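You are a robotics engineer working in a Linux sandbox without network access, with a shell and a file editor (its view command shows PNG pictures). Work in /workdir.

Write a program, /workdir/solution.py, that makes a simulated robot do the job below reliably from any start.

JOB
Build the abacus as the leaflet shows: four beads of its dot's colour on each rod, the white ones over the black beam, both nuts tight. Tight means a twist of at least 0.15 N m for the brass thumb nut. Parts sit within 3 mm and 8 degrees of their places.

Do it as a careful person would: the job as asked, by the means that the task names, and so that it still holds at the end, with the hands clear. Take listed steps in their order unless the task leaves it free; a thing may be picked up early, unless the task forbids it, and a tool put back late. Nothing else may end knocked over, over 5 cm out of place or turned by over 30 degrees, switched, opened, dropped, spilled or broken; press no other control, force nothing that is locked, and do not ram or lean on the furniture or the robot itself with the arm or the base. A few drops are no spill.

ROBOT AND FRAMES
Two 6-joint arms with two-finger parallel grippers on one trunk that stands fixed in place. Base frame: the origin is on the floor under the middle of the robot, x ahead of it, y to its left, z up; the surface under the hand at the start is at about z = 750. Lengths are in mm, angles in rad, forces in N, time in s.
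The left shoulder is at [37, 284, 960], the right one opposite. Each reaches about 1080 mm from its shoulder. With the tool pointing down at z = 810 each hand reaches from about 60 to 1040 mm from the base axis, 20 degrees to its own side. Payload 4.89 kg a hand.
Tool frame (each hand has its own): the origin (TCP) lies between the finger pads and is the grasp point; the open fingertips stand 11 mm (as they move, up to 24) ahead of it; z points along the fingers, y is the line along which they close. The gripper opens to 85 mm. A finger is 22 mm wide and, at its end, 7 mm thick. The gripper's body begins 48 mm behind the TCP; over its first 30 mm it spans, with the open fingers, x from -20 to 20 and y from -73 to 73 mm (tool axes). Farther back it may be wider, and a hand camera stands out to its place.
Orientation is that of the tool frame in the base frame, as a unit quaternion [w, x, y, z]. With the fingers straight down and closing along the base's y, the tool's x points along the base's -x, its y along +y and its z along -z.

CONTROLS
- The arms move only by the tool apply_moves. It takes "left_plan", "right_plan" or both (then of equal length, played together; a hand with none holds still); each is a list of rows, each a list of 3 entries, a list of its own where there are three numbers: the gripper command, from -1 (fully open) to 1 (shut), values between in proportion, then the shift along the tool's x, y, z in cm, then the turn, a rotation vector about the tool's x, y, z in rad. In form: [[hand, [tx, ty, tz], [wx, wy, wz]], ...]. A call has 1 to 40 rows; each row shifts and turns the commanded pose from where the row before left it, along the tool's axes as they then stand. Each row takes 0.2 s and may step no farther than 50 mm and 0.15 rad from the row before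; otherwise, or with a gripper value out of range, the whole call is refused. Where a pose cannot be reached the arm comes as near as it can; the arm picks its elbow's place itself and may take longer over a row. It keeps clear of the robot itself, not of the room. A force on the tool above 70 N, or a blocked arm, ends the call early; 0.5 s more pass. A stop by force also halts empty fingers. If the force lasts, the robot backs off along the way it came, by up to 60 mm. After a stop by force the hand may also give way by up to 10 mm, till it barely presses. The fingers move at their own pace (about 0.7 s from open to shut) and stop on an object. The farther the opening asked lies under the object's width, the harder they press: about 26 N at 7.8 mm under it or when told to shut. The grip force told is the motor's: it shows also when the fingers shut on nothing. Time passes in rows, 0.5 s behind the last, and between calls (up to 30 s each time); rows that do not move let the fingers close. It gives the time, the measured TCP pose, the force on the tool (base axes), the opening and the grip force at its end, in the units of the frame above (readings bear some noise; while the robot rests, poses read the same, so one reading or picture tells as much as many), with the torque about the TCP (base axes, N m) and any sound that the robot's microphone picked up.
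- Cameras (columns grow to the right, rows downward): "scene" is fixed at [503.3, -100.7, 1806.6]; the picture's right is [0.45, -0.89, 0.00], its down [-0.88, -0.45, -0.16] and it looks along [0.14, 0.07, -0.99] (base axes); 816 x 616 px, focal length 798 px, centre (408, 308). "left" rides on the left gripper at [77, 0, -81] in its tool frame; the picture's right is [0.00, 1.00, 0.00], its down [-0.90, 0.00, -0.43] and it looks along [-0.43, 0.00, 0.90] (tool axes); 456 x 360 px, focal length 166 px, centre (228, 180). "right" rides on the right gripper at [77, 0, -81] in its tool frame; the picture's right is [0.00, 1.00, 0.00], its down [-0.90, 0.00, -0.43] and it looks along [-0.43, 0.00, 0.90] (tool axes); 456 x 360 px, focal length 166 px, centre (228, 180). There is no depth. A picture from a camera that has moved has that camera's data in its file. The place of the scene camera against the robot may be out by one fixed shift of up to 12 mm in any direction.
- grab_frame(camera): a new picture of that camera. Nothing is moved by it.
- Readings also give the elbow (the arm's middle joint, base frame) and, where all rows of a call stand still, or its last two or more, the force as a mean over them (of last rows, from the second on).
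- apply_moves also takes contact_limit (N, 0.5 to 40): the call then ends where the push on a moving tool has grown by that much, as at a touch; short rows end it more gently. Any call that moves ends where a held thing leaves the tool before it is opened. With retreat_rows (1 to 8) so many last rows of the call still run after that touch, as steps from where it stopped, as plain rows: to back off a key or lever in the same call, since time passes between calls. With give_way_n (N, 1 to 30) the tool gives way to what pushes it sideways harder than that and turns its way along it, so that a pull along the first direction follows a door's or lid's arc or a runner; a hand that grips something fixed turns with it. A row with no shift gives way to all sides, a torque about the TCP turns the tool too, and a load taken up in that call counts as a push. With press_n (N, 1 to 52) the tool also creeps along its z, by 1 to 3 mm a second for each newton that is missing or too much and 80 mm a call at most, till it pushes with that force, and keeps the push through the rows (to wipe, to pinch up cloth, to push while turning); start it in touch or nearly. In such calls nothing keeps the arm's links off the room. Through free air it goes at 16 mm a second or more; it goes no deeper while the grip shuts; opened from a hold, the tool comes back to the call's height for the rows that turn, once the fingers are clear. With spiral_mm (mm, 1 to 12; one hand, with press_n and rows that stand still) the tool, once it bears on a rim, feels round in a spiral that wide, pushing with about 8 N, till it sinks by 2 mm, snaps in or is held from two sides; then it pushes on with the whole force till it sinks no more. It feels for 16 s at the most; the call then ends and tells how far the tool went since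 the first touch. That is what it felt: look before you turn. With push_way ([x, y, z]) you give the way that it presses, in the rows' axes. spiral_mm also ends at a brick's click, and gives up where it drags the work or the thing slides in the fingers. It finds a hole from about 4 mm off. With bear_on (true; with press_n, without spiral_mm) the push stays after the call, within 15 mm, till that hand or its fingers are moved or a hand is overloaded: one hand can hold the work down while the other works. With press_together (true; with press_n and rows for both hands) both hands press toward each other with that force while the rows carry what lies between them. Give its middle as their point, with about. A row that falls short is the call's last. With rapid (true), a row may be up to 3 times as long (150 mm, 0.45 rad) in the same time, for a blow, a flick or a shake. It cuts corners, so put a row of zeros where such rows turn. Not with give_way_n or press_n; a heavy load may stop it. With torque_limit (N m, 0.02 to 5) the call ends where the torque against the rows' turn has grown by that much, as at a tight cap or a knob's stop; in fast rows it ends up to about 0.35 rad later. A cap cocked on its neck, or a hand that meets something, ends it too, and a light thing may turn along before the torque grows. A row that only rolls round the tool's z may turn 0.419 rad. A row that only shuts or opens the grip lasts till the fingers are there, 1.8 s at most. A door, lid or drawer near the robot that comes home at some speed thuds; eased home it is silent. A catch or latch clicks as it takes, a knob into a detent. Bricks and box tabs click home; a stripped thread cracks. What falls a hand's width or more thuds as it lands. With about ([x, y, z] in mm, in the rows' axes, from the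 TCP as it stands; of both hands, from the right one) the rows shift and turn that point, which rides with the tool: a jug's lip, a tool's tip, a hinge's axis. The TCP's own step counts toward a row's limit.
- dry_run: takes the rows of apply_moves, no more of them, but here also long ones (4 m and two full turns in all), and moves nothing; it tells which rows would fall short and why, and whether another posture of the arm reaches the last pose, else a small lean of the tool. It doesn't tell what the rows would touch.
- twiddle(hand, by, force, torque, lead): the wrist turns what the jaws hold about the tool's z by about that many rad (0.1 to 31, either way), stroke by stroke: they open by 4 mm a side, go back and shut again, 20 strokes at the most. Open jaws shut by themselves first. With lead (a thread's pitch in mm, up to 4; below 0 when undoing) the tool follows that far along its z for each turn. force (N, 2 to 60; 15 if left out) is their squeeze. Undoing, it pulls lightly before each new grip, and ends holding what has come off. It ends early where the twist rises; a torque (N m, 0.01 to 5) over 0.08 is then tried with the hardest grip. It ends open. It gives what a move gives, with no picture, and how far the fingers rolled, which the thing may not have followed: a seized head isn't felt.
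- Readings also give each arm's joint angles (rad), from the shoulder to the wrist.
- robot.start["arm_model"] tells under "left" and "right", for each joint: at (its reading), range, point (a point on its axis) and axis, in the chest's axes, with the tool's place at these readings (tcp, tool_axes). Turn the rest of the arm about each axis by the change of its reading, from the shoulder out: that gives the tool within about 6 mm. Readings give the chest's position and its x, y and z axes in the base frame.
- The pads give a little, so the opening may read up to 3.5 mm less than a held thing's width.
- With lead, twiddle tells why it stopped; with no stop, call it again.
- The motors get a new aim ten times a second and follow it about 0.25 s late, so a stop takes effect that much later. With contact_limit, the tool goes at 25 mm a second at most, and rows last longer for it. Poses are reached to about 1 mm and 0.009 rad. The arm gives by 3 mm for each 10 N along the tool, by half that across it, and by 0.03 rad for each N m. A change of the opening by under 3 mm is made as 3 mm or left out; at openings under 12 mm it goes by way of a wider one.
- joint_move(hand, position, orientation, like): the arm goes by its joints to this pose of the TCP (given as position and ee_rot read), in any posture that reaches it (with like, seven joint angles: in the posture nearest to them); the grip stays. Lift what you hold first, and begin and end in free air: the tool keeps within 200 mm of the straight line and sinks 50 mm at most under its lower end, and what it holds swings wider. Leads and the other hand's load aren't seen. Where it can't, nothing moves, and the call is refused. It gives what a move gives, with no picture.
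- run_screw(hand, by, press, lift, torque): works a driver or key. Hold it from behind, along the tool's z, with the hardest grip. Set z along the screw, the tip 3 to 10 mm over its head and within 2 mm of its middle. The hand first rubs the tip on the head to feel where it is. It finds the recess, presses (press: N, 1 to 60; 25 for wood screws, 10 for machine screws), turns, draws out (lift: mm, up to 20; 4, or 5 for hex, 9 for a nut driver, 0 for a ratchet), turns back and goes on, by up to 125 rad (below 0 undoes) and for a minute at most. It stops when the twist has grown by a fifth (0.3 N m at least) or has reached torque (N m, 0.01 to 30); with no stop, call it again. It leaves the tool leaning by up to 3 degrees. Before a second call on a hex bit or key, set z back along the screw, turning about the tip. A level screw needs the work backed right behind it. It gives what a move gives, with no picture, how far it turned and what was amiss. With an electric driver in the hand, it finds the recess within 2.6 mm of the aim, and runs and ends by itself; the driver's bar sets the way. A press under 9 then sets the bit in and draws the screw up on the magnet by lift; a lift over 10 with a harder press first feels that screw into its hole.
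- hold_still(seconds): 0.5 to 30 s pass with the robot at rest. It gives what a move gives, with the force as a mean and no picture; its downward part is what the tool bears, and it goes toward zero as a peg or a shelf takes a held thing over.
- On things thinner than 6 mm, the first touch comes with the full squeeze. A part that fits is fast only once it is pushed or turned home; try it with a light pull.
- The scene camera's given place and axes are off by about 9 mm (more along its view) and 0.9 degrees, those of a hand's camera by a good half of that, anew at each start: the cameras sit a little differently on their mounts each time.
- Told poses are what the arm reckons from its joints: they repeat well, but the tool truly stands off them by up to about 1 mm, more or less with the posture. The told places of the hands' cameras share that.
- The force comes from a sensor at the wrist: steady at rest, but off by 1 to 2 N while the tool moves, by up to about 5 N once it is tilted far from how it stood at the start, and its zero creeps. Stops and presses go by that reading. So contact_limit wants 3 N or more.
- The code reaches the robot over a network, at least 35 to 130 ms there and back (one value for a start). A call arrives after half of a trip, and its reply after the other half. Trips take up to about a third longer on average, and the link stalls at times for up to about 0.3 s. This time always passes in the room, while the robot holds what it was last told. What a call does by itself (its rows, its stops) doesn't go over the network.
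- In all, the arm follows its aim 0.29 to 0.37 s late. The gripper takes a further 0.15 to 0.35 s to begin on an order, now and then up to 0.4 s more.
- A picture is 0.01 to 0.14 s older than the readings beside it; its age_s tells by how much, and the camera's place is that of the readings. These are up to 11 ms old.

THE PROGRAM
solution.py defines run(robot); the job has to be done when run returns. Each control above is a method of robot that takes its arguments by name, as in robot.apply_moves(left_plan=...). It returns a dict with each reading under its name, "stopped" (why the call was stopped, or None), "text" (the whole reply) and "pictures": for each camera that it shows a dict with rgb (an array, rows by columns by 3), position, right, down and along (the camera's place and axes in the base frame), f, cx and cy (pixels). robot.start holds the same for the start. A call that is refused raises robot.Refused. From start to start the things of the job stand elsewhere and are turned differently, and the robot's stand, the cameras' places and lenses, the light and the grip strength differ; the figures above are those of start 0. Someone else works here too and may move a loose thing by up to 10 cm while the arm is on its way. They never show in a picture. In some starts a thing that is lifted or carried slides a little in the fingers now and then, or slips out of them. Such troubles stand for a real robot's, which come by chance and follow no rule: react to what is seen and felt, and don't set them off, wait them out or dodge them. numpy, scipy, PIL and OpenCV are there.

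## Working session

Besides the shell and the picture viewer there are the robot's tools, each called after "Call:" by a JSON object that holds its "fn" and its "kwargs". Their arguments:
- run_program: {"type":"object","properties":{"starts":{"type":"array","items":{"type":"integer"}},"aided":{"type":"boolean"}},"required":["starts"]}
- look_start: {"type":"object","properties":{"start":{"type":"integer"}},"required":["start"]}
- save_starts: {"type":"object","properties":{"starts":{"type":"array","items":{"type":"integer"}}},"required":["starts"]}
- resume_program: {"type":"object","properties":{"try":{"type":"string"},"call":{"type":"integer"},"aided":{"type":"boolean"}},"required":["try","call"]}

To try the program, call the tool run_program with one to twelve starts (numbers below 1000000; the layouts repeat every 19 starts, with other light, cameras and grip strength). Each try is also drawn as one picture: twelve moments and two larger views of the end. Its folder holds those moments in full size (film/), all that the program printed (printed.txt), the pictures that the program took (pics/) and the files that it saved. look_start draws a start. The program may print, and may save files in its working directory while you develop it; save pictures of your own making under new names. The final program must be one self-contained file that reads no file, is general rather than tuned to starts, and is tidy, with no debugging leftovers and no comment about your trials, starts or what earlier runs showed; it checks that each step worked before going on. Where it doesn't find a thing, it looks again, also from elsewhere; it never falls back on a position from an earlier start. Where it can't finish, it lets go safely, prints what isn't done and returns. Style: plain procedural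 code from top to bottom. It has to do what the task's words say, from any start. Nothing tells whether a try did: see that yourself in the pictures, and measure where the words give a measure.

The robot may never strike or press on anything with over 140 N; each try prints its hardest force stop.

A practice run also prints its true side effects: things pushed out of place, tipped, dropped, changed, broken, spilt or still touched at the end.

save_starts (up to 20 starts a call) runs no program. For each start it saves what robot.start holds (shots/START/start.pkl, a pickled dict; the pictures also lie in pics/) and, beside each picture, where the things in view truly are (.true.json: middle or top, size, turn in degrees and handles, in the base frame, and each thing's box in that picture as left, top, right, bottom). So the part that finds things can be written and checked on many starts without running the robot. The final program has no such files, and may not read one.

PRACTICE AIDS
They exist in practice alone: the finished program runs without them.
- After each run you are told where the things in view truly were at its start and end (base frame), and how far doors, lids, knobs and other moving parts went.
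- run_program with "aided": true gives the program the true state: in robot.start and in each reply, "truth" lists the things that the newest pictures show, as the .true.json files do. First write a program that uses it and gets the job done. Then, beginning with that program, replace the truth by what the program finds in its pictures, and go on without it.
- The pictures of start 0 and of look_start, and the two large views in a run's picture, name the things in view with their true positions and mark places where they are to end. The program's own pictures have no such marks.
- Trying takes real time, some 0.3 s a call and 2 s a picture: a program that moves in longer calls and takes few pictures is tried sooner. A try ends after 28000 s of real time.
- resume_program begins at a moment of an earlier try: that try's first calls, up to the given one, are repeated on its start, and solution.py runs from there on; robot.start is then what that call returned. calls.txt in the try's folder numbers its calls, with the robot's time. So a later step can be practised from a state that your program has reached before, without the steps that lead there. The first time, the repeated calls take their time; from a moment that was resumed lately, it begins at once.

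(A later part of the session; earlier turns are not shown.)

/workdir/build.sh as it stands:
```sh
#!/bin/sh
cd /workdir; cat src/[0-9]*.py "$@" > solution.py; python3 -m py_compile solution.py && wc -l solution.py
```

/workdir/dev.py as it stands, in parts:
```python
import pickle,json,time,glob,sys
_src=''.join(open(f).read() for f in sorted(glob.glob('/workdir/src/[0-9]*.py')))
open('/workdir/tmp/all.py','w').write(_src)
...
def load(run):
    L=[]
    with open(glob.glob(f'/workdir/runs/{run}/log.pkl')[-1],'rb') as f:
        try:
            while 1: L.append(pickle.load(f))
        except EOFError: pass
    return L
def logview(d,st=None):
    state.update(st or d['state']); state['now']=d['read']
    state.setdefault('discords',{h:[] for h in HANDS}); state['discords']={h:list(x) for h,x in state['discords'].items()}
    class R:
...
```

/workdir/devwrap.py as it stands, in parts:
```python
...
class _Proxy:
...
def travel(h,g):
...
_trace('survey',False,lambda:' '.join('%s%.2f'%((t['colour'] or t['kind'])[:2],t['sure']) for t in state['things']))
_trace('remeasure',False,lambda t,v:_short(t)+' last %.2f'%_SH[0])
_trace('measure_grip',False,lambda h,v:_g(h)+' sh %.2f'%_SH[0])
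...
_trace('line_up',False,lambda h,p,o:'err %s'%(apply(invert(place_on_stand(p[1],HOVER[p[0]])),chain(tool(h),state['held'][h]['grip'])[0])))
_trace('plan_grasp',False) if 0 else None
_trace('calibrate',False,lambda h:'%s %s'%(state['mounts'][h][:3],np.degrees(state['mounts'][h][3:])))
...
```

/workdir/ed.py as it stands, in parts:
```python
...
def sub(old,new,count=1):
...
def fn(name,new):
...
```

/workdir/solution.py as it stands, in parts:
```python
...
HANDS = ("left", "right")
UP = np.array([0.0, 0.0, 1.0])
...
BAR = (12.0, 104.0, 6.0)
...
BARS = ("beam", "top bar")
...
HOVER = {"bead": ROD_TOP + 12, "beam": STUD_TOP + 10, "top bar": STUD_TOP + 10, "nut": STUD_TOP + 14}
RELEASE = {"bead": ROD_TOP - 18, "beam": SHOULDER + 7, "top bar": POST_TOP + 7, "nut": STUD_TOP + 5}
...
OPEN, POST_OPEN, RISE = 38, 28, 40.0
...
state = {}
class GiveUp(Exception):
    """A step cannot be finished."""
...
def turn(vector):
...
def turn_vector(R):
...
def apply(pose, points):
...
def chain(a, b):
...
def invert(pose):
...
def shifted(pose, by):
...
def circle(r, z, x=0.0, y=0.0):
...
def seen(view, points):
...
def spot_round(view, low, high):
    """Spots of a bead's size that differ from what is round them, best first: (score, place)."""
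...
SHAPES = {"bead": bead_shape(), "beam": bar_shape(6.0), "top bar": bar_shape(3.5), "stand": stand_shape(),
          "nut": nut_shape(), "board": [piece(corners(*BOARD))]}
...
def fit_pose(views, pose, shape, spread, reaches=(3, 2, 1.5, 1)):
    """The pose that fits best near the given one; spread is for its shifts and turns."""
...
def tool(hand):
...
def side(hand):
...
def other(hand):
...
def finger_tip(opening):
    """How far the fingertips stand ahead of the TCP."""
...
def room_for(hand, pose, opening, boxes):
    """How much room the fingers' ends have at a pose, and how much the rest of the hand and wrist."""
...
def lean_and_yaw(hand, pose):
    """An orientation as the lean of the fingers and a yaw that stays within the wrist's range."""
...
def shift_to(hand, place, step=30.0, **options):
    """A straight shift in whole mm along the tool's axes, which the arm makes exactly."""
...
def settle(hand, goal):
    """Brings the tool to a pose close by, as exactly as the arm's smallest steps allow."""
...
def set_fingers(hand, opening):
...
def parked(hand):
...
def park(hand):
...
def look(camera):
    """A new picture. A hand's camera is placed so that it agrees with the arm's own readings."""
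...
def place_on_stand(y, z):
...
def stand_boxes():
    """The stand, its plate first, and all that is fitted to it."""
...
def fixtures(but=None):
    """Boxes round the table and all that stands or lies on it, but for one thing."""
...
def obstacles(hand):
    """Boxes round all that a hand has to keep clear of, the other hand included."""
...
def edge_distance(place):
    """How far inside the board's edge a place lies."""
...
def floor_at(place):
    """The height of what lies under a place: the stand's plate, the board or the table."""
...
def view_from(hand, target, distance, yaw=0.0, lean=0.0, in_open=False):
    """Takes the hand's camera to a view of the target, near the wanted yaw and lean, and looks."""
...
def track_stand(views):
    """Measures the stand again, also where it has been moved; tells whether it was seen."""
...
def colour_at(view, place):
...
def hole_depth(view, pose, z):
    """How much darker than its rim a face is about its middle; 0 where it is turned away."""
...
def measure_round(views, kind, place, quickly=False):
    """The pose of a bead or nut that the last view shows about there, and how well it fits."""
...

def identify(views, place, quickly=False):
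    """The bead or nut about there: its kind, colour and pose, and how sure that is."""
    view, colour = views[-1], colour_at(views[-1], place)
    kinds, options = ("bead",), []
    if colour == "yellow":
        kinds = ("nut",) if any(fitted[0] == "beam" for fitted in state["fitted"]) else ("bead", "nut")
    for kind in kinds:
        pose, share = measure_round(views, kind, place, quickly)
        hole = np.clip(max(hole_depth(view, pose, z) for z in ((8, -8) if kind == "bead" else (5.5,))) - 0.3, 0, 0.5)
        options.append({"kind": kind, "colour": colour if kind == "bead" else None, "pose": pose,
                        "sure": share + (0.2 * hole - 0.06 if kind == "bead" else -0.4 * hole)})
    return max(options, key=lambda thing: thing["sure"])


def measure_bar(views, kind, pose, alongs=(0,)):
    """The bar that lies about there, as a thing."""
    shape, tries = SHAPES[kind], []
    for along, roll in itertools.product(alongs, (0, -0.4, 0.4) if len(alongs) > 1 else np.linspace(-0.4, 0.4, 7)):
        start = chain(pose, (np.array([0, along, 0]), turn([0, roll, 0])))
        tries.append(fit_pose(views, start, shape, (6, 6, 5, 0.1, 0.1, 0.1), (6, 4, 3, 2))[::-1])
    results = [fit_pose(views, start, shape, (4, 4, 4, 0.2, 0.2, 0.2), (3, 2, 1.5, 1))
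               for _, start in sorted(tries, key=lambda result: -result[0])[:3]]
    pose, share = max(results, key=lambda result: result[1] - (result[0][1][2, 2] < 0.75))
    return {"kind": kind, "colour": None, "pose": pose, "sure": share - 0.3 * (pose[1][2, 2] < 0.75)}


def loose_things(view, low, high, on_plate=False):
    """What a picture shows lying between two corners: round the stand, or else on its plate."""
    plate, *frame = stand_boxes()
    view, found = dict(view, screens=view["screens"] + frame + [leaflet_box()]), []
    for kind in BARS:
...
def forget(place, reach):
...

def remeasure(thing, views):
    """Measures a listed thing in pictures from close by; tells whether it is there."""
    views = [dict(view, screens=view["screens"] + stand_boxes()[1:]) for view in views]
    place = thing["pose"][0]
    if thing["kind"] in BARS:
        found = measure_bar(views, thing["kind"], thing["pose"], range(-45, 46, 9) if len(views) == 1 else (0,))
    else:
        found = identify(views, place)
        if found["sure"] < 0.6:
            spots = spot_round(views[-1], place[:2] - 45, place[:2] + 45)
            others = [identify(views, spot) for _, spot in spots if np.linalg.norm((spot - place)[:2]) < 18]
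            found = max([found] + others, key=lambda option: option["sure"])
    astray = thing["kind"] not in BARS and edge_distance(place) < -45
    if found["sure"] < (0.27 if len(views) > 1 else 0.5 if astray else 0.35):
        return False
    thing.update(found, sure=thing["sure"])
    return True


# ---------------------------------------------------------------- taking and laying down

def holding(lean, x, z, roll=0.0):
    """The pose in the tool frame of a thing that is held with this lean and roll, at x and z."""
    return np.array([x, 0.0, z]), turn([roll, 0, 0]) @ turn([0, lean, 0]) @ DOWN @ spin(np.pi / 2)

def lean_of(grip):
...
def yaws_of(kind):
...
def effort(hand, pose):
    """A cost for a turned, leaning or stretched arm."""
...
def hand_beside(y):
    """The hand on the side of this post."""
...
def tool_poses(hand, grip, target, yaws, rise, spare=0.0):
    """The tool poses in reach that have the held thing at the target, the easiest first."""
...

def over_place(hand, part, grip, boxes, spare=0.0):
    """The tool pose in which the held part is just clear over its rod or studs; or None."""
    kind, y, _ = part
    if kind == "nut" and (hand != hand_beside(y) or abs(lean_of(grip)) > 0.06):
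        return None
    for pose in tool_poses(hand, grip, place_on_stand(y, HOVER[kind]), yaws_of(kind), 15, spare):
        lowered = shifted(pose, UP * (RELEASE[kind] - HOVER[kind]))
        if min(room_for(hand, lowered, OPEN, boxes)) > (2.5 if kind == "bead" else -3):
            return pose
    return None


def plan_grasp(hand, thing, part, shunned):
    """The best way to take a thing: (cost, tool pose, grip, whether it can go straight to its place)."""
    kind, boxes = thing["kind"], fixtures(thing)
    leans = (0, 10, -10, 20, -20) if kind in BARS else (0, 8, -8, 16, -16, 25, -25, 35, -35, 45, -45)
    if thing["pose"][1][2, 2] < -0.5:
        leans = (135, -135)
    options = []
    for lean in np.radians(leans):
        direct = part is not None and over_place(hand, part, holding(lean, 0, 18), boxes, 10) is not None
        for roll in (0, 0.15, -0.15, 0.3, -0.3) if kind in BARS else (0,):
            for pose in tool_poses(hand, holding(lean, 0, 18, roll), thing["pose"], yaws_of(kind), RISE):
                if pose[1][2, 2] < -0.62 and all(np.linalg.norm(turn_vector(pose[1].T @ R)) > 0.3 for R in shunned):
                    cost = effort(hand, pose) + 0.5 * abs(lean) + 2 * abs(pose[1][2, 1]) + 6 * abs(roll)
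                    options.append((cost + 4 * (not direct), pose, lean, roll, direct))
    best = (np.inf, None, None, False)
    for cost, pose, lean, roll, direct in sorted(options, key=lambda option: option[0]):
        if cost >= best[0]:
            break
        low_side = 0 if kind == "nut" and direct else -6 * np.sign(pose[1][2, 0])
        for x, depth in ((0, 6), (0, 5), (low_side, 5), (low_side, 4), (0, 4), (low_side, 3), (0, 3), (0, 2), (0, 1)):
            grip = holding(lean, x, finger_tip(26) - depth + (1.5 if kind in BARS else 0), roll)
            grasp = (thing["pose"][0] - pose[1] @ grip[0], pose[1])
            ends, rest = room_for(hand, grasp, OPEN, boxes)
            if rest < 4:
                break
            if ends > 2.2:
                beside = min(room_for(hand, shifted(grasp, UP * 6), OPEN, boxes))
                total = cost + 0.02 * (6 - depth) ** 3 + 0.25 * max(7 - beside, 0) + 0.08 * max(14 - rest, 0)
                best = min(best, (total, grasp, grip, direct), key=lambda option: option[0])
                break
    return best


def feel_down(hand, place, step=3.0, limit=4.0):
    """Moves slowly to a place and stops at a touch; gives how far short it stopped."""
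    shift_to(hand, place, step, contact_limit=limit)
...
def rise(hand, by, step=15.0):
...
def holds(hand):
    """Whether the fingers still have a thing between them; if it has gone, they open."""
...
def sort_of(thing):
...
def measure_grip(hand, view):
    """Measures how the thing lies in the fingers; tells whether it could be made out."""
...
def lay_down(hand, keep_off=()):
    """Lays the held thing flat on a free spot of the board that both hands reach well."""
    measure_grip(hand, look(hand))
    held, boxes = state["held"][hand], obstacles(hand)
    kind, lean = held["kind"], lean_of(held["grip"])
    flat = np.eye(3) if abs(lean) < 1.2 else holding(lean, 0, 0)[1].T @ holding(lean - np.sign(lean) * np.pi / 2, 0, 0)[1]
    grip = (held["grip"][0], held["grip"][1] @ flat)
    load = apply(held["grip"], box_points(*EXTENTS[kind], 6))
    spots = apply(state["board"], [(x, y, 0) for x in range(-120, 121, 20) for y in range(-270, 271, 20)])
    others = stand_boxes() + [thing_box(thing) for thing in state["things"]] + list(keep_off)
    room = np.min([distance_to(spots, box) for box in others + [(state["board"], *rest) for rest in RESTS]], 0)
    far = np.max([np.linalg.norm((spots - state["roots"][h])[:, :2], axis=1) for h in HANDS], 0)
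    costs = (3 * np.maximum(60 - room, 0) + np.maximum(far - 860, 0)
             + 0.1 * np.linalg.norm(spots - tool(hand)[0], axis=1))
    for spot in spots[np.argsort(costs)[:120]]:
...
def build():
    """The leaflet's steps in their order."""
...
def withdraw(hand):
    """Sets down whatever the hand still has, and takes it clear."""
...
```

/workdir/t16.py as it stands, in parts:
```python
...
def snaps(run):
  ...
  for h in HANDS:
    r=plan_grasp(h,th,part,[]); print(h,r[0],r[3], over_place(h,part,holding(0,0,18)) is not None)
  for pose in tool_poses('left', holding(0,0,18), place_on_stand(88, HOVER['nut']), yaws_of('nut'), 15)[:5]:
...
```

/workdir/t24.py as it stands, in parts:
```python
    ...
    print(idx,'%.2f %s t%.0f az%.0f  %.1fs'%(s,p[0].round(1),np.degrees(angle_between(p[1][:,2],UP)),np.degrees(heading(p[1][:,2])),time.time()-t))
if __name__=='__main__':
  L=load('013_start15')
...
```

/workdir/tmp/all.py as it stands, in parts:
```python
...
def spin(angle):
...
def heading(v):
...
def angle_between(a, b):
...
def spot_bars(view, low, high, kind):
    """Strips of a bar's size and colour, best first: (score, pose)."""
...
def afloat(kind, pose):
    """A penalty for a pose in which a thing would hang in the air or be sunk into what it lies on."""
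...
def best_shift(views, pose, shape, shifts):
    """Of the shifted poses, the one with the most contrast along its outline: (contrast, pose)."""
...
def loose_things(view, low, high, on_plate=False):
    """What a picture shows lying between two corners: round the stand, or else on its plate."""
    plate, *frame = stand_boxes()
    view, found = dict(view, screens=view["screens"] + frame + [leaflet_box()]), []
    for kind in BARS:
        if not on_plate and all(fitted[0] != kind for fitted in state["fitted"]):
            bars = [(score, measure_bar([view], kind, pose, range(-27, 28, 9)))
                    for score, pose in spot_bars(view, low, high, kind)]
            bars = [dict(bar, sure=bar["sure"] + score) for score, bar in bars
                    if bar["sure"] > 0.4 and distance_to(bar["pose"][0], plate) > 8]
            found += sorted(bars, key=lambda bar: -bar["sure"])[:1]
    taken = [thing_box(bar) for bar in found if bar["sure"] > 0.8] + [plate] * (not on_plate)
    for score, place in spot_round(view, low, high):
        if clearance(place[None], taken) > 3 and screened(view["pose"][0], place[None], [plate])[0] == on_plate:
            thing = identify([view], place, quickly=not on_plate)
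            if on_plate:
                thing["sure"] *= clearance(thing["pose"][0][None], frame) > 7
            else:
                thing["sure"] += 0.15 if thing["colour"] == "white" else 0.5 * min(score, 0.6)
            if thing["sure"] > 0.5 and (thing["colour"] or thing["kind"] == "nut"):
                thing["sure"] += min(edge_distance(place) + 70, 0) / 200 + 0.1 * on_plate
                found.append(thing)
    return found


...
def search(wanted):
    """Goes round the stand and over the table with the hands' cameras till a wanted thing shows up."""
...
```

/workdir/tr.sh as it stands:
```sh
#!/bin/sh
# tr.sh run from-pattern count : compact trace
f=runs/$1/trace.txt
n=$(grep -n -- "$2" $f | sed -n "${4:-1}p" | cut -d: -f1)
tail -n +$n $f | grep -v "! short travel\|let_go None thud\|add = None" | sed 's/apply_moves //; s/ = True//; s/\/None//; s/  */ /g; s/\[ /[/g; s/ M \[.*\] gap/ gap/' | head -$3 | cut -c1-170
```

```bash
cd /workdir && cat > tmp/e2.py <<'E'
import sys; sys.path.insert(0,'/workdir')
from ed import *
fn('identify','''
def identify(views, place, quickly=False):
    """The bead or nut about there: its kind, colour and pose, and how sure that is."""
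    view, colour = views[-1], colour_at(views[-1], place)
    kinds, options = ("bead",), []
    if colour == "yellow":
        kinds = ("nut",) if any(fitted[0] == "beam" for fitted in state["fitted"]) else ("bead", "nut")
    for kind in kinds:
        pose, share = measure_round(views, kind, place, quickly)
        share -= 0.3 * (not quickly and colour_at(view, pose[0]) != colour)
        hole = np.clip(max(hole_depth(view, pose, z) for z in ((8, -8) if kind == "bead" else (5.5,))) - 0.3, 0, 0.5)
        options.append({"kind": kind, "colour": colour if kind == "bead" else None, "pose": pose,
                        "sure": share + (0.2 * hole - 0.06 if kind == "bead" else -0.4 * hole)})
    return max(options, key=lambda thing: thing["sure"])
''')
fn('measure_bar','''
def measure_bar(views, kind, pose, alongs=(0,)):
    """The bar that lies about there, as a thing."""
    shape, tries, results = SHAPES[kind], [], []
    drop = floor_at(pose[0]) + BAR[2] - pose[0][2]
    for along, roll, up in itertools.product(alongs, np.linspace(-0.4, 0.4, 3 if len(alongs) > 1 else 7),
                                             (0, drop) if abs(drop) > 5 else (0,)):
        start = chain(shifted(pose, UP * up), (np.array([0, along, 0]), turn([0, roll, 0])))
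        start, share = fit_pose(views, start, shape, (6, 6, 5, 0.1, 0.1, 0.1), (6, 4, 3, 2))
        tries.append((share - afloat(kind, start), start))
    for _, start in sorted(tries, key=lambda result: -result[0])[:4]:
        found, share = fit_pose(views, start, shape, (4, 4, 4, 0.2, 0.2, 0.2), (3, 2, 1.5, 1))
        results.append((share - afloat(kind, found) - 0.4 * (found[1][2, 2] < 0.75), found))
    share, pose = max(results, key=lambda result: result[0])
    return {"kind": kind, "colour": None, "pose": pose, "sure": share}
''')
fn('remeasure','''
def remeasure(thing, views):
    """Measures a listed thing in pictures from close by. Gives how well it fits, 0 if it is not there."""
    views = [dict(view, screens=view["screens"] + stand_boxes()[1:]) for view in views]
    place = thing["pose"][0]
    if thing["kind"] in BARS:
        found = measure_bar(views, thing["kind"], thing["pose"])
        if len(views) == 1 or found["sure"] < 0.5:
            wider = measure_bar(views, thing["kind"], thing["pose"], range(-45, 46, 9))
            found = max(found, wider, key=lambda option: option["sure"])
    else:
        found = identify(views, place)
        if found["sure"] < 0.6:
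            spots = spot_round(views[-1], place[:2] - 45, place[:2] + 45)
            others = [identify(views, spot) for _, spot in spots if np.linalg.norm((spot - place)[:2]) < 18]
            found = max([found] + others, key=lambda option: option["sure"])
    astray = thing["kind"] not in BARS and edge_distance(place) < -45
    if found["sure"] < (0.27 if len(views) > 1 else 0.5 if astray else 0.35):
        return 0.0
    if fit_pose(views[-1:], found["pose"], SHAPES[found["kind"]], (0.5, 0.5, 0.5, 0.01, 0.01, 0.01), (1.5, 1))[1] < 0.2:
        return 0.0
    thing.update(found, sure=thing["sure"])
    return found["sure"]
''')
fn('over_place','''
def over_place(hand, part, grip, boxes, spare=0.0):
    """The tool pose in which the held part is just clear over its rod or studs; or None."""
    kind, y, _ = part
    if abs(lean_of(grip)) > (0.06 if kind == "nut" else 0.95) or kind == "nut" and hand != hand_beside(y):
        return None
    for pose in tool_poses(hand, grip, place_on_stand(y, HOVER[kind]), yaws_of(kind), 15, spare):
        lowered = shifted(pose, UP * (RELEASE[kind] - HOVER[kind]))
        if min(room_for(hand, lowered, OPEN, boxes)) > (2.5 if kind == "bead" else -3):
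            return pose
    return None
''')
fn('plan_grasp','''
def plan_grasp(hand, thing, part, shunned):
    """The best way to take a thing: (cost, tool pose, grip, whether it can go straight to its place).
    The fingertips pass its middle where there is room; the last resort is a pinch at its top."""
    kind, boxes = thing["kind"], fixtures(thing)
    leans = (10, 20) if kind in BARS else (8, 16, 25, 35, 45, 60, 75, 90, 110, 135)
    options = []
    for lean in np.radians((0, *leans, *np.negative(leans))):
        direct = part is not None and over_place(hand, part, holding(lean, 0, 18), boxes, 10) is not None
        for roll in (0, 0.15, -0.15, 0.3, -0.3) if kind in BARS else (0,):
            for pose in tool_poses(hand, holding(lean, 0, 18, roll), thing["pose"], yaws_of(kind), RISE):
                if pose[1][2, 2] < -0.62 and all(np.linalg.norm(turn_vector(pose[1].T @ R)) > 0.3 for R in shunned):
                    cost = effort(hand, pose) + abs(lean) * (0.5 + 2 * (abs(lean) > 0.8)) + 2 * abs(pose[1][2, 1])
                    options.append((cost + 6 * abs(roll) + 4 * (not direct), pose, lean, roll, direct))
    best = (np.inf, None, None, False)
    for cost, pose, lean, roll, direct in sorted(options, key=lambda option: option[0]):
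        if cost >= best[0]:
            break
        low_side = 0 if kind == "nut" and direct else -np.sign(pose[1][2, 0])
        for x, depth in ((0, 6), (0, 5), (6, 5), (6, 4), (0, 4), (6, 3), (0, 3), (9, 2.5), (0, 2), (0, 1), (8, 1),
                         (0, 0), (0, -1), (0, -2), (0, -3)):
            grip = holding(lean, x * low_side, finger_tip(26) - depth + (1.5 if kind in BARS else 0), roll)
            grasp = (thing["pose"][0] - pose[1] @ grip[0], pose[1])
            ends, rest = room_for(hand, grasp, OPEN, boxes)
            if rest < 4:
                break
            if ends > (2.2 if depth > 0 else -0.3):
                beside = min(room_for(hand, shifted(grasp, UP * 6), OPEN, boxes))
                total = cost + 0.02 * (6 - depth) ** 3 + 0.25 * max(7 - beside, 0) + 0.08 * max(14 - rest, 0)
                firm = depth > 0 and x < 8
                best = min(best, (total + 4 * (direct and not firm) + 4 * (depth <= 0), grasp, grip, direct and firm),
                           key=lambda option: option[0])
                break
    return best
''')
fn('take','''
def inspect(hand, thing):
    """Views of a thing from above and, unless it plainly lies flat, from two sides; none if it is not there."""
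    place = thing["pose"][0]
    view = view_from(hand, place, 280, in_open=True) or view_from(hand, place, 330)
    if view is None or seen(view, apply(state["stand"], circle(40, 0))).mean() > 0.8 and not track_stand([view]):
        return []
    views, share = [view], remeasure(thing, [view])
    if share and (share < 0.6 or thing["pose"][1][2, 2] < 0.99):
        for yaw in (-0.8, 0.8):
            view = view_from(hand, thing["pose"][0], 240 if thing["kind"] in BARS else 170, yaw, 0.55, in_open=True)
            views += [view] if view else []
        share = remeasure(thing, views)
    return views if share else []


def take(thing, wanted, part):
    """Picks a thing up, after a last look from close by. Gives the hand, or None."""
    shunned = thing.setdefault("shunned", [])
    costs = {hand: plan_grasp(hand, thing, part, shunned)[0] - 0.002 * side(hand) * thing["pose"][0][1]
             + 0.5 * parked(hand) for hand in HANDS}
    hand = min(HANDS, key=lambda h: min(costs[h], 50 - 0.001 * side(h) * thing["pose"][0][1]))
    park(other(hand))
    set_fingers(hand, OPEN)
    views = inspect(hand, thing)
    for attempt in range(5):
        if not views or sort_of(thing) != wanted:
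            return None
        _, grasp, grip, direct = plan_grasp(hand, thing, part, shunned)
        if grasp is None:
            shunned.clear()
            return None
        hover = shifted(grasp, UP * RISE)
        if attempt and (attempt > 2 or np.linalg.norm(tool(hand)[0] - hover[0]) < 8):
            break
        if not (travel(hand, hover) and remeasure(thing, views + [look(hand)])):
            return None
    travel(hand, hover)
    settle(hand, hover)
    short = feel_down(hand, grasp[0])
    if short > 3:
        shunned.append(grasp[1])
        rise(hand, RISE - short)
        return None
    shift_to(hand, np.append(grasp[0][:2], tool(hand)[0][2] + bool(state["now"]["stopped"])))
    place, axes = chain(invert(tool(hand)), thing["pose"])
    state["held"][hand] = {"kind": thing["kind"], "colour": thing["colour"], "direct": direct,
                           "grip": holding(lean_of((place, axes)), place[0], place[2])}
    set_fingers(hand, 0)
    gripped = holds(hand)
    rise(hand, RISE, 8)
    if not (gripped and holds(hand)):
        return None
    forget(thing["pose"][0], 0)
    return hand
''')
sub('''    """Lays the held thing flat on a free spot of the board that both hands reach well."""
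    measure_grip(hand, look(hand))
    held, boxes = state["held"][hand], obstacles(hand)
    kind, lean = held["kind"], lean_of(held["grip"])
    flat = np.eye(3) if abs(lean) < 1.2 else holding(lean, 0, 0)[1].T @ holding(lean - np.sign(lean) * np.pi / 2, 0, 0)[1]
''','''    """Lays the held thing, as nearly flat as the hand can, on a free spot of the board that both hands reach."""
    held, boxes = state["held"][hand], obstacles(hand)
    if held["kind"] in BARS:
        measure_grip(hand, look(hand))
    kind, lean = held["kind"], lean_of(held["grip"])
    flat = holding(lean, 0, 0)[1].T @ holding(np.clip(lean, -0.85, 0.85), 0, 0)[1]
''')
E
python3 tmp/e2.py; cat > mkresume.py <<'E'
# usage: mkresume.py RUN CALL [RUN CALL ...] [hook.py] : solution.py that goes on from a snapshot
import sys,pickle,base64,subprocess,zlib
from t16 import snaps
a=[x for x in sys.argv[1:] if not x.endswith('.py')]; hooks=[x for x in sys.argv[1:] if x.endswith('.py')]
from dev import load
S=[]
for run,call in zip(a[::2],a[1::2]):
    c,name,args,st=[s for s in snaps(run) if s[0]==int(call)][-1]
    t=[float(l.split()[0]) for l in open(f'runs/{run}/trace.txt') if l.split()[1]=='c'+call][-1]
    S.append((t,st)); print(run,call,t,name,args)
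open('tmp/resume.py','w').write('''

import base64 as _b,zlib as _z
_S=_pk.loads(_z.decompress(_b.b64decode(%r)))
def run(robot):
    st=min(_S,key=lambda s:abs(s[0]-robot.start['time']))[1]
    state.update(st); state.update(robot=_Proxy(robot),now=robot.start)
    G=globals(); add0,survey0=add,survey; live=[False]
    def add1(part,colour=None):
        if part in state['fitted']: return
        live[0]=True
        if '_hook' in G and _hook(part,colour): return
        add0(part,colour)
        if '_STOP' in G and _STOP(part): raise GiveUp('dev stop')
    G.update(add=add1,get_bearings=lambda:None,survey=lambda:live[0] and survey0())
    try: build(); print('built')
    except GiveUp as why: print(why)
    for hand in HANDS: withdraw(hand)
    print('real',round(_time.time()-_T0))
'''%base64.b64encode(zlib.compress(pickle.dumps(S))).decode())
subprocess.run(['./build.sh','devwrap.py','tmp/resume.py']+hooks)
E
cat > tmp/stop1.py <<'E'

def _STOP(part): return True
E
cat > t25.py <<'E'
from dev import *
L=load('013_start18')
for idx,at in (([84],83),([87],86),([89],88),([84,85],84),([89,90],89)):
    th=[t for t in L[at+1]['state']['things'] if t['kind']=='top bar'][0]; V=[logview(L[i]) for i in idx]
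    t=time.time(); p=th['pose'][0]; r=remeasure(th,V); print(idx,p,'%.2f'%r,th['pose'][0],th['pose'][1][:,2],'%.1fs'%(time.time()-t))
for h in HANDS:
    t=time.time(); r=plan_grasp(h,th,('top bar',0.,130.),[]); print(h,r[0],r[3],r[1] and (r[1][0],np.degrees(lean_and_yaw(h,r[1])),r[2][0]),time.time()-t)
E
python3 t25.py; python3 mkresume.py 013_start18 431 013_start4 341 013_start15 581 tmp/stop1.py
```

```text
[84] [ 739.32 -353.5   765.66] 0.72 [ 742.24 -356.9   756.49] [-0.01 -0.05  1.  ] 2.3s
[87] [ 739.61 -354.07  764.64] 0.70 [ 742.3  -357.01  755.9 ] [-0.01 -0.04  1.  ] 2.2s
[89] [ 739.33 -353.51  765.65] 0.48 [ 739.73 -354.25  790.04] [ 0.25 -0.37  0.89] 2.3s
[84, 85] [ 778.47 -353.39  776.6 ] 0.34 [ 785.4  -353.77  760.57] [ 0.11 -0.44  0.89] 4.6s
[89, 90] [ 779.52 -353.57  777.92] 0.44 [ 741.02 -356.96  770.34] [0.13 0.05 0.99] 4.7s
left inf False None 0.022616147994995117
right 0.23046688675319554 True (array([ 743.42, -356.04,  789.37]), array([-2.76,  7.21,  2.32]), array([-0. ,  0. , 19.2])) 0.036792755126953125
1819 solution.py
013_start18 431 691.0 add (('top bar', 0.0, 130.0),)
013_start4 341 626.0 add (('bead', 45.0, 56.0), 'red')
013_start15 581 1320.0 add (('nut', 88.0, 146.0),)
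```

```bash
cd /workdir && cat > t26.py <<'E'
# bars: first and close views of earlier takes, against the last estimate of that take
from dev import *
import re,os
from multiprocessing import Pool
def cases():
    C=[]
    for run in sorted(os.listdir('runs')):
        if run[:3] not in('012','013'): continue
        cur=None
        for l in open(f'runs/{run}/trace.txt'):
            m=re.search(r'p(\d+) +take> (beam|top bar)@',l)
            if m: cur=dict(run=run,kind=m[2],pics=[])
            m=re.search(r'p(\d+) +remeasure = True (beam|top bar)/None@\[(.*?)\] t(\d+)',l)
            if m and cur: cur['pics'].append(int(m[1])); cur['ref']=np.array(m[3].split(),float); cur['tilt']=int(m[4])
            if 'take =' in l and cur:
                if run=='013_start18' and cur['kind']=='top bar': cur['ref']=np.array([742.3,-357,756]); cur['tilt']=0
                if cur['pics'] and ('None' not in l or run=='013_start18' and cur['pics'][0]<100): C.append(cur)
                cur=None
    return C
def one(c):
    L=load(c['run']); i=c['pics'][0]; o=[]
    th=dict(max([t for t in L[i]['state']['things'] if t['kind']==c['kind']],key=lambda t:t['sure'])); p0=th['pose'][0]
    V=[]
    for i in c['pics'][:2]:
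        V.append(logview(L[i])); t=time.time(); r=remeasure(th,V); e=th['pose'][0]-c['ref']
        o.append('%.2f %s t%.0f %.1fs%s'%(r,e.round(1),np.degrees(angle_between(th['pose'][1][:,2],UP)),time.time()-t,' BAD'*int(np.linalg.norm(e)>4)))
    return '%s p%d %s %s t%d scene %s | %s'%(c['run'],c['pics'][0],c['kind'][:3],c['ref'].round(),c['tilt'],(p0-c['ref']).round(),' | '.join(o))
if __name__=='__main__':
    cv2.setNumThreads(1)
    with Pool(os.cpu_count()) as P:
        for r in P.imap(one,cases()): print(re.sub(r' +',' ',r))
E
nproc; cat > tmp/e3.py <<'E'
import sys; sys.path.insert(0,'/workdir')
from ed import *
fn('measure_bar','''
def measure_bar(views, kind, pose):
    """The bar that lies about there, as a thing."""
    shape, tries, results = SHAPES[kind], [], []
    flat, floor = spin(heading(pose[1][:, 0])), floor_at(pose[0])
    lies = [pose] + [(np.append(pose[0][:2], floor + z), flat @ turn([0, roll, 0]))
                     for z, roll in ((6, 0), (13, 0), (10, 0.4), (10, -0.4))]
    for (place, R), yaw in itertools.product(lies, np.linspace(-0.04, 0.04, 5)):
        start = (place, spin(yaw) @ R)
        for axis, reach in ((0, 12), (1, 48), (0, 3)):
            contrast, start = best_shift(views, start, shape, np.outer(np.arange(-reach, reach + 1), start[1][:, axis]))
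        tries.append((contrast, start))
    for _, start in sorted(tries, key=lambda result: -result[0])[:8] + [(0, pose)]:
        found, share = fit_pose(views, start, shape, (4, 4, 4, 0.2, 0.2, 0.2), (3, 2, 1.5, 1))
        results.append((share - afloat(kind, found) - 0.4 * (found[1][2, 2] < 0.75), found))
    share, pose = max(results, key=lambda result: result[0])
    return {"kind": kind, "colour": None, "pose": pose, "sure": share}
''')
sub('''        found = measure_bar(views, thing["kind"], thing["pose"])
        if len(views) == 1 or found["sure"] < 0.5:
            wider = measure_bar(views, thing["kind"], thing["pose"], range(-45, 46, 9))
            found = max(found, wider, key=lambda option: option["sure"])
''','''        found = measure_bar(views, thing["kind"], thing["pose"])
''')
sub('''            bars = [(score, measure_bar([view], kind, pose, range(-27, 28, 9)))
                    for score, pose in spot_bars(view, low, high, kind)]''','''            bars = [(score, measure_bar([view], kind, pose)) for score, pose in spot_bars(view, low, high, kind)]''')
E
python3 tmp/e3.py; OMP_NUM_THREADS=1 python3 t26.py
```

```text
2
```

```bash
cd /workdir && grep -m3 "beam" runs/013_start8/trace.txt; grep -m5 "remeasure.*beam" runs/013_start8/trace.txt
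```

```text
   523 c323 p68  add> ('beam', 0.0, 86.0)
   523 c323 p68   take> beam/None@[ 769.2 -156.6  773. ] t4 s1.04 ('beam', None) ('beam', 0.0, 86.0)
   538 c327 p69    remeasure = True beam/None@[ 770.5 -155.3  772.7] t2 s1.04 last 0.71
   538 c327 p69    remeasure = True beam/None@[ 770.5 -155.3  772.7] t2 s1.04 last 0.71
   540 c329 p70    remeasure = True beam/None@[ 770.3 -155.3  772.3] t0 s1.04 last 0.73
```

```bash
cd /workdir && sed -i 's#take> (beam|top bar)@#take> (beam|top bar)/None@#' t26.py && OMP_NUM_THREADS=1 python3 t26.py
```

```text
012_start0 p66 bea [ 720. -255. 773.] t1 scene [ 0. -1. -1.] | 0.67 [-0.1 0.1 -0.8] t1 0.7s | 0.73 [ 0. -0. -0.] t1 1.4s
012_start0 p83 top [ 752. -376. 769.] t5 scene [-1. 1. 4.] | 0.72 [-0.7 1.8 0. ] t18 0.7s | 0.71 [ 0.1 -0. 0. ] t5 1.5s
012_start1 p77 bea [ 819. -305. 772.] t0 scene [ 0. -1. -0.] | 0.56 [ 0.5 0.2 -0.1] t1 0.6s | 0.62 [-0. 0.1 -0.1] t0 1.3s
012_start1 p94 top [ 759. -446. 768.] t7 scene [-0. -1. 1.] | 0.78 [ 0.5 -0.1 -0.4] t6 0.7s | 0.69 [ 0. 0. -0.] t7 1.4s
012_start11 p74 bea [ 819. -105. 772.] t4 scene [ 1. -1. -1.] | 0.76 [ 0.1 -0.3 -0.6] t4 0.6s | 0.71 [ 0. -0. 0.] t4 1.4s
012_start11 p91 top [ 753. -186. 772.] t0 scene [ 1. -1. -1.] | 0.72 [-0.4 0.1 0.2] t0 0.7s | 0.75 [0. 0. 0.] t0 1.4s
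012_start15 p70 bea [ 770. -205. 772.] t1 scene [-0. -1. -1.] | 0.64 [ 0. 0.2 -0.4] t3 0.6s | 0.69 [0. 0. 0.] t0 1.4s
012_start15 p89 top [ 791. -373. 765.] t2 scene [-1. 0. 1.] | 0.72 [0. 0.2 0.4] t1 0.7s | 0.69 [ 0.1 0. -0. ] t2 1.5s
012_start2 p77 bea [ 870. -254. 772.] t4 scene [-1. -1. 2.] | 0.63 [-0.3 -0.2 -0. ] t1 0.7s | 0.59 [-0. -0.1 -0. ] t5 1.4s
012_start3 p71 bea [ 720. -205. 772.] t1 scene [-2. -1. 1.] | 0.78 [ 0.4 -0.2 0.1] t3 0.7s | 0.74 [-0. 0. 0.] t0 1.4s
012_start3 p88 top [ 730. -366. 769.] t2 scene [-1. -1. -1.] | 0.76 [-0. 0.1 -0.1] t2 0.7s | 0.77 [ 0. -0. 0.] t2 1.4s
012_start5 p68 bea [ 854. -288. 772.] t1 scene [-1. -1. 1.] | 0.84 [ 0.1 -0.3 -0.4] t4 0.7s | 0.80 [ 0. 0. -0.1] t1 1.4s
012_start5 p87 top [ 896. -438. 765.] t1 scene [-2. -1. 5.] | 0.81 [ 0. 0.1 -0.4] t1 0.7s | 0.80 [ 0. -0. 0.] t1 1.4s
012_start7 p71 bea [ 770. -298. 771.] t3 scene [-1. -1. 3.] | 0.66 [-0.2 -0.1 -0.4] t5 0.6s | 0.66 [-0. 0. 0.] t3 1.4s
012_start7 p88 top [ 689. -437. 765.] t2 scene [-1. -1. 5.] | 0.69 [ 0. -0. 0.5] t2 0.7s | 0.69 [ 0. 0. -0.] t2 1.4s
013_start1 p72 bea [ 819. -305. 772.] t1 scene [ 0. -1. 0.] | 0.57 [-0.3 -0. -1.2] t1 0.7s | 0.65 [ 0. -0. 0.] t1 1.3s
013_start1 p92 top [ 759. -446. 768.] t6 scene [-0. -1. 2.] | 0.80 [ 0.3 0. -0.2] t6 0.7s | 0.73 [-0. -0. -0.] t7 1.4s
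013_start10 p66 bea [ 720. -255. 772.] t0 scene [ 0. -1. 0.] | 0.56 [0.4 0. 0.2] t1 0.6s | 0.61 [0. 0. 0.] t0 1.3s
013_start10 p83 top [ 691. -389. 766.] t0 scene [ 0. -1. -0.] | 0.66 [ 0.1 -0.2 -0.6] t1 0.7s | 0.59 [-0. -0. 0.] t0 1.4s
013_start12 p67 bea [ 670. -305. 772.] t0 scene [ 0. -1. -0.] | 0.51 [ 0.3 -0.2 0.6] t1 0.7s | 0.53 [-0. 0. 0.] t1 1.4s
013_start12 p84 top [ 571. -377. 771.] t3 scene [-1. 0. 3.] | 0.56 [ 0.3 -0.1 0.7] t4 0.7s | 0.59 [-0. -0. 0.] t3 1.5s
013_start13 p83 bea [ 820. -254. 772.] t3 scene [-1. -0. 1.] | 0.70 [-0.1 0. -0.1] t5 0.7s | 0.73 [ 0. 0. -0.] t3 1.4s
013_start13 p100 top [ 863. -370. 770.] t7 scene [-1. -0. 2.] | 0.68 [-0.1 -0.2 -0. ] t7 0.7s | 0.68 [-0. -0. 0.] t7 1.4s
013_start14 p66 bea [ 770. -205. 772.] t0 scene [-1. -0. 0.] | 0.54 [ 0.1 0.2 -0.2] t1 0.6s | 0.55 [0. 0. 0.] t0 1.4s
013_start14 p85 top [ 786. -301. 771.] t6 scene [-1. 1. 2.] | 0.60 [0.4 0.8 0.2] t14 0.7s | 0.62 [ 0.2 0.3 -0. ] t10 1.5s
013_start15 p106 bea [ 771. -205. 772.] t0 scene [-0. -1. -1.] | 0.70 [ 0.1 0. -0.3] t4 0.6s | 0.70 [-0. 0. 0.] t0 1.4s
013_start15 p122 top [ 791. -373. 765.] t1 scene [-0. 0. 1.] | 0.73 [ 0.2 0.2 -1. ] t0 0.7s | 0.68 [-0. -0. -0.1] t1 1.4s
013_start16 p69 bea [ 670. -156. 772.] t0 scene [-0. -1. 1.] | 0.72 [-0.5 -0.3 -1.1] t1 0.6s | 0.74 [ 0. -0. 0.] t0 1.4s
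013_start16 p86 top [ 734. -238. 772.] t1 scene [ 0. -1. 0.] | 0.73 [ 0. -0.1 -0.2] t2 0.7s | 0.74 [-0. -0. 0.] t1 1.5s
013_start17 p68 bea [ 820. -204. 772.] t1 scene [-0. -0. 2.] | 0.72 [0.1 0.2 0.6] t0 0.7s | 0.72 [-0. 0. -0.] t1 1.4s
013_start17 p84 top [ 764. -266. 772.] t4 scene [ 0. -1. -0.] | 0.75 [ 0.3 0.4 -0.2] t4 0.7s | 0.70 [ 0. 0. -0.1] t4 1.4s
013_start18 p67 bea [ 720. -206. 772.] t0 scene [-0. -1. 0.] | 0.83 [ 0.2 0.2 -0. ] t1 0.6s | 0.79 [-0. -0. -0.] t0 1.4s
013_start18 p84 top [ 742. -357. 756.] t0 scene [-3. 4. 10.] | 0.73 [-0. -0.2 0.4] t1 0.7s | 0.77 [-0.1 -0.5 0.1] t2 1.4s
013_start18 p87 top [ 742. -357. 756.] t0 scene [-3. 3. 9.] | 0.72 [ 0. -0.1 0.4] t1 0.7s
013_start18 p89 top [ 742. -357. 756.] t0 scene [-3. 3. 10.] | 0.75 [-0. -0.3 0.4] t1 0.7s | 0.77 [-0.2 -0.4 0.4] t0 1.5s
013_start18 p92 top [ 742. -357. 756.] t0 scene [-3. 4. 10.] | 0.74 [ 0.3 -0.3 0.6] t1 0.7s | 0.73 [-0.1 -0.4 0.2] t1 1.4s
013_start18 p95 top [ 742. -357. 756.] t0 scene [-3. 3. 10.] | 0.72 [ 0. -0.1 0.2] t1 0.7s | 0.75 [-0.2 -0.6 -0.2] t1 1.5s
013_start18 p98 top [ 742. -357. 756.] t0 scene [-3. 4. 10.] | 0.75 [-0.1 -0. 0.7] t1 0.7s | 0.77 [-0.3 -0.5 -0.1] t1 1.4s
013_start2 p71 bea [ 870. -254. 772.] t1 scene [-1. -2. 1.] | 0.52 [-0.6 -0.4 -1.1] t1 0.7s | 0.55 [-0. 0. -0.] t1 1.4s
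013_start2 p87 top [ 901. -413. 766.] t11 scene [ 1. -2. 2.] | 0.52 [ 0.3 0.5 -0.2] t6 0.7s | 0.44 [-0. 0. -0.] t11 1.4s
013_start8 p69 bea [ 770. -155. 772.] t0 scene [-1. -1. 1.] | 0.71 [ 0.2 -0.2 0.3] t2 0.6s | 0.74 [ 0. -0. -0.] t0 1.3s
013_start8 p85 top [ 812. -294. 765.] t1 scene [-2. -1. 5.] | 0.81 [0.2 0. 0.3] t1 0.7s | 0.74 [ 0. -0. 0.] t1 1.4s
```

```bash
cd /workdir && cat > t27.py <<'E'
from dev import *
import os
from multiprocessing import Pool
def one(run):
    L=load(run); i=[k for k,d in enumerate(L) if d['tag'].startswith('survey')][0]
    old=[t for t in L[i+1]['state']['things'] if t['kind'] in BARS]
    v=logview(L[i]); m=state['board'][0][:2]; t0=time.time(); T=loose_things(v,m-(250,520),m+(200,520))
    o=[]
    for t in old:
        n=[u for u in T if u['kind']==t['kind']]
        o.append('%s %.2f>%s'%(t['kind'][:3],t['sure'],'%.2f %s'%(n[0]['sure'],(n[0]['pose'][0]-t['pose'][0]).round()) if n else 'NONE'))
    return '%s %s %.1fs'%(run,' | '.join(o),time.time()-t0)
if __name__=='__main__':
    cv2.setNumThreads(1)
    with Pool(2) as P:
        for r in P.imap(one,[r for r in sorted(os.listdir('runs')) if r[:3] in('012','013')]): print(r)
E
OMP_NUM_THREADS=1 python3 t27.py; python3 mkresume.py 013_start18 431 013_start4 341 013_start15 581 tmp/stop1.py
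```

```text
012_start0 bea 0.96>0.97 [-0.  0.  0.] | top 0.91>0.90 [ 1. -1. -3.] 6.9s
012_start1 bea 0.89>0.88 [-1.  0.  2.] | top 1.01>1.01 [-0.  0.  1.] 6.6s
012_start11 bea 0.98>0.98 [ 0. -0. -0.] | top 0.82>0.82 [-0.  0.  0.] 6.7s
012_start15 bea 1.18>1.18 [-0.  0.  0.] | top 1.00>1.00 [ 1. -2. -3.] 6.5s
012_start2 bea 1.15>1.15 [ 0. -0. -0.] | top 0.87>0.79 [ 2. -2. -7.] 6.6s
012_start3 bea 1.08>1.08 [ 0. -0. -1.] | top 0.85>0.85 [ 2. -1. -5.] 6.5s
012_start4 bea 1.14>1.13 [ 0.  0. -1.] | top 1.10>1.09 [ 1. -0. -3.] 6.7s
012_start5 bea 1.17>1.17 [ 1. -0. -4.] | top 0.96>0.94 [ 0. -0. -0.] 6.2s
012_start7 bea 1.18>1.18 [ 0. -0. -1.] | top 1.01>1.00 [ 1. -1. -4.] 6.9s
012_start9 bea 1.11>1.11 [ 0. -0. -1.] | top 1.26>1.26 [ 1. -1. -3.] 6.7s
013_start1 bea 0.90>0.89 [-0.  0.  1.] | top 1.00>0.99 [-1.  0.  1.] 6.5s
013_start10 bea 1.01>1.01 [-0.  0.  2.] | top 0.97>0.97 [ 0. -0. -2.] 6.6s
013_start12 bea 1.28>1.28 [ 0. -0. -0.] | top 1.12>1.12 [ 0. -0. -0.] 6.5s
013_start13 bea 1.19>1.19 [ 0. -0. -1.] | top 1.02>1.01 [ 1. -1. -2.] 6.6s
013_start14 bea 1.30>1.30 [-0.  0.  1.] | top 1.03>1.03 [-0.  1.  1.] 6.3s
013_start15 bea 1.18>1.18 [-0.  0.  1.] | top 1.00>1.00 [ 1. -2. -4.] 6.4s
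013_start16 bea 1.17>1.17 [ 0. -0. -1.] | top 1.03>1.03 [-0.  0.  0.] 6.3s
013_start17 bea 1.18>1.19 [ 0. -0. -1.] | top 1.10>1.10 [-0.  0.  0.] 6.3s
013_start18 bea 1.27>1.27 [-0.  0.  0.] | top 1.09>1.10 [  3.  -5. -10.] 5.9s
013_start2 bea 1.15>1.15 [ 0. -0. -1.] | top 0.86>0.78 [ 2. -2. -7.] 6.2s
013_start4 bea 1.14>1.13 [ 0.  0. -0.] | top 1.10>1.09 [ 1. -0. -3.] 6.1s
013_start8 bea 1.06>1.05 [-0.  0.  0.] | top 1.00>0.99 [ 2. -1. -6.] 6.2s
1817 solution.py
013_start18 431 691.0 add (('top bar', 0.0, 130.0),)
013_start4 341 626.0 add (('bead', 45.0, 56.0), 'red')
013_start15 581 1320.0 add (('nut', 88.0, 146.0),)
```

Call:
{"fn": "resume_program", "kwargs": {"try": "013_start18", "call": 431}}

```text
start 18: the program ran to its end; ended at 798 s after 57 calls; force stops 0; side effects: none; picture: runs/014_start18/film.png
truly, at the start (base frame, mm): red abacus bead middle [667.0, 434.0, 758.0], turned -17.0 degrees; yellow abacus bead middle [781.0, 209.0, 767.0], turned -47.0 degrees; blue abacus bead middle [585.0, 262.0, 767.0], turned 176.0 degrees; red abacus bead middle [652.0, 69.0, 767.0], turned 31.0 degrees; yellow abacus bead middle [539.0, 117.0, 767.0], turned 54.0 degrees; blue abacus bead middle [647.0, 130.0, 767.0], turned 26.0 degrees; red abacus bead middle [698.0, 378.0, 758.0], turned -88.0 degrees; yellow abacus bead middle [710.0, 202.0, 767.0], turned -90.0 degrees; blue abacus bead middle [550.0, 212.0, 767.0], turned 114.0 degrees; red abacus bead middle [563.0, -152.0, 767.0], turned -148.0 degrees; yellow abacus bead middle [555.0, 45.0, 767.0], turned 74.0 degrees; blue abacus bead middle [724.0, 121.0, 767.0], turned -122.0 degrees; white abacus bead middle [662.0, -2.0, 767.0], turned -21.0 degrees; white abacus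 bead middle [835.0, 100.0, 767.0], turned -177.0 degrees; white abacus bead middle [829.0, -12.0, 767.0], turned 75.0 degrees; black abacus beam middle [720.0, -205.0, 772.0], turned 0.0 degrees
truly, at the end (base frame, mm): red abacus bead middle [761.0, 25.0, 801.0], turned -3.0 degrees; yellow abacus bead middle [760.0, -19.0, 801.0], turned -50.0 degrees; blue abacus bead middle [761.0, -65.0, 801.0], turned 136.0 degrees; red abacus bead middle [760.0, 25.0, 817.0], turned 7.0 degrees; yellow abacus bead middle [760.0, -20.0, 817.0], turned 66.0 degrees; blue abacus bead middle [760.0, -65.0, 833.0], turned 28.0 degrees; red abacus bead middle [760.0, 25.0, 785.0], turned -40.0 degrees; yellow abacus bead middle [760.0, -19.0, 785.0], turned -92.0 degrees; blue abacus bead middle [761.0, -64.0, 817.0], turned 149.0 degrees; red abacus bead middle [760.0, 25.0, 833.0], turned -121.0 degrees; yellow abacus bead middle [760.0, -20.0, 833.0], turned 78.0 degrees; blue abacus bead middle [760.0, -65.0, 785.0], turned -136.0 degrees; white abacus bead middle [761.0, -65.0, 877.0], turned 23.0 degrees; white abacus bead middle [761.0, -20.0, 877.0], turned -150.0 degrees; white abacus bead middle [760.0, 26.0, 877.0], turned 53.0 degrees; black abacus beam middle [761.0, -20.0, 863.0], turned 90.0 degrees
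dev stop
real 1119
```

```bash
cd /workdir; ./tr.sh 014_start18 "add>" 45
```

```text
 691 c0 p-1 add> ('top bar', 0.0, 130.0) None
 691 c0 p-1 take> top bar@[739.3 -353.5 765.7] t2 s1.09 ('top bar', None) ('top bar', 0.0, 130.0)
 695 c3 p0 remeasure = 0.73 top bar@[742.2 -357.2 756.3] t2 s1.09 last 0.73
 698 c5 p1 remeasure = 0.72 top bar@[742.1 -357.3 756.3] t0 s1.09 last 0.71
 706 c9 p1 ! short take right [0.9 -1.7 3.6] goal [742. -361.8 781.46] [8.71 0.18 2.41] stretch 574 roll -0.21 [0.0, -4.2, 5.7]
 709 c11 p1 ! short rise right [0.06 1.6 -3.85] goal [742.44 -363.4 825.71] [8.38 -0.18 2.18] stretch 579 roll -0.21 [0.2, -0.2, -2.1]
 711 c11 p1 take = None 
 716 c14 p2 track_stand [760.41 -20.18 777.03] -0.0027 sh 0.81
 716 c14 p2 survey = None to1.19 nu1.06 nu1.08 nu0.54 bl0.34 wh0.58 wh0.17 wh0.33 wh0.28
 716 c14 p2 take> top bar@[741.6 -352.2 760.1] t12 s1.19 ('top bar', None) ('top bar', 0.0, 130.0)
 726 c17 p3 remeasure = 0.70 top bar@[743.1 -352.3 755.5] t1 s1.19 last 0.71
 730 c19 p4 remeasure = 0.64 top bar@[742.8 -352.3 756.1] t0 s1.19 last 0.61
 744 c27 p4 take = right right [-0.56 0. 23.89] lean 0.1 roll 0.0 gap 24.5 R[9. -0. -0.]
 744 c27 p4 lay_down> right
 744 c28 p5 measure_grip right [-0.09 -0.13 23.75] lean -0.0 roll 8.2 gap 24.5 sh 0.73
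 752 c32 p5 lay_down = None 
 752 c32 p5 take> top bar@[578.7 -250.3 766.5] t0 s2.00 ('top bar', None) ('top bar', 0.0, 130.0)
 756 c35 p6 remeasure = 0.73 top bar@[579. -250. 765.1] t1 s2.00 last 0.73
 759 c37 p7 remeasure = 0.68 top bar@[578.8 -249.9 765.3] t1 s2.00 last 0.69
 770 c43 p7 take = right right [0.22 0. 19.79] lean -0.1 roll 0.0 gap 24.0 R[-1. -1. 60.]
 779 c47 p9 measure_grip right [0.48 0.3 19.85] lean -0.1 roll -2.9 gap 24.0 sh 0.82
 779 c47 p9 track_stand [760.25 -19.73 776.89] -0.0044 sh 0.58
 783 c50 p9 line_up = None err [-0.1 -0.06 -0.17]
 794 c56 p10 track_stand [760.48 -19.74 777.04] -0.0030 sh 0.77
 794 c56 p10 sits sh 0.80 [0.57 0.35 0.22]
```

Call:
{"fn": "resume_program", "kwargs": {"try": "013_start4", "call": 341}}

```text
start 4: the program ran to its end; ended at 701 s after 43 calls; force stops 0; side effects: none; picture: runs/015_start4/film.png
truly, at the start (base frame, mm): red abacus bead middle [670.0, 333.0, 762.0], turned -59.0 degrees; yellow abacus bead middle [928.0, 228.0, 767.0], turned 83.0 degrees; blue abacus bead middle [758.0, 361.0, 761.0], turned 50.0 degrees; red abacus bead middle [834.0, 96.0, 767.0], turned -126.0 degrees; yellow abacus bead middle [673.0, 176.0, 761.0], turned -100.0 degrees; blue abacus bead middle [760.0, 61.0, 767.0], turned -90.0 degrees; red abacus bead middle [873.0, 427.0, 758.0], turned -99.0 degrees; yellow abacus bead middle [731.0, 201.0, 767.0], turned 50.0 degrees; blue abacus bead middle [688.0, 248.0, 767.0], turned 83.0 degrees; red abacus bead middle [723.0, 130.0, 767.0], turned -123.0 degrees; yellow abacus bead middle [673.0, 44.0, 761.0], turned 101.0 degrees; blue abacus bead middle [713.0, -23.0, 767.0], turned -7.0 degrees; white abacus bead middle [804.0, 18.0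, 767.0], turned -51.0 degrees; white abacus bead middle [921.0, 312.0, 767.0], turned -90.0 degrees; white abacus bead middle [973.0, 176.0, 767.0], turned 83.0 degrees; black abacus beam middle [895.0, -146.0, 772.0], turned 8.0 degrees
truly, at the end (base frame, mm): red abacus bead middle [909.0, 76.0, 833.0], turned 42.0 degrees; yellow abacus bead middle [910.0, 30.0, 801.0], turned 66.0 degrees; blue abacus bead middle [909.0, -14.0, 833.0], turned -135.0 degrees; red abacus bead middle [910.0, 76.0, 801.0], turned -110.0 degrees; yellow abacus bead middle [910.0, 31.0, 833.0], turned 1.0 degrees; blue abacus bead middle [909.0, -15.0, 801.0], turned -89.0 degrees; red abacus bead middle [909.0, 76.0, 817.0], turned -125.0 degrees; yellow abacus bead middle [910.0, 30.0, 785.0], turned -161.0 degrees; blue abacus bead middle [909.0, -15.0, 785.0], turned -168.0 degrees; red abacus bead middle [910.0, 76.0, 785.0], turned -96.0 degrees; yellow abacus bead middle [910.0, 30.0, 817.0], turned -127.0 degrees; blue abacus bead middle [909.0, -15.0, 817.0], turned -17.0 degrees; white abacus bead middle [804.0, 18.0, 767.0], turned -51.0 degrees; white abacus bead middle [921.0, 312.0, 767.0], turned -90.0 degrees; white abacus bead middle [973.0, 176.0, 767.0], turned 83.0 degrees; black abacus beam middle [895.0, -146.0, 772.0], turned 8.0 degrees
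dev stop
real 1103
```

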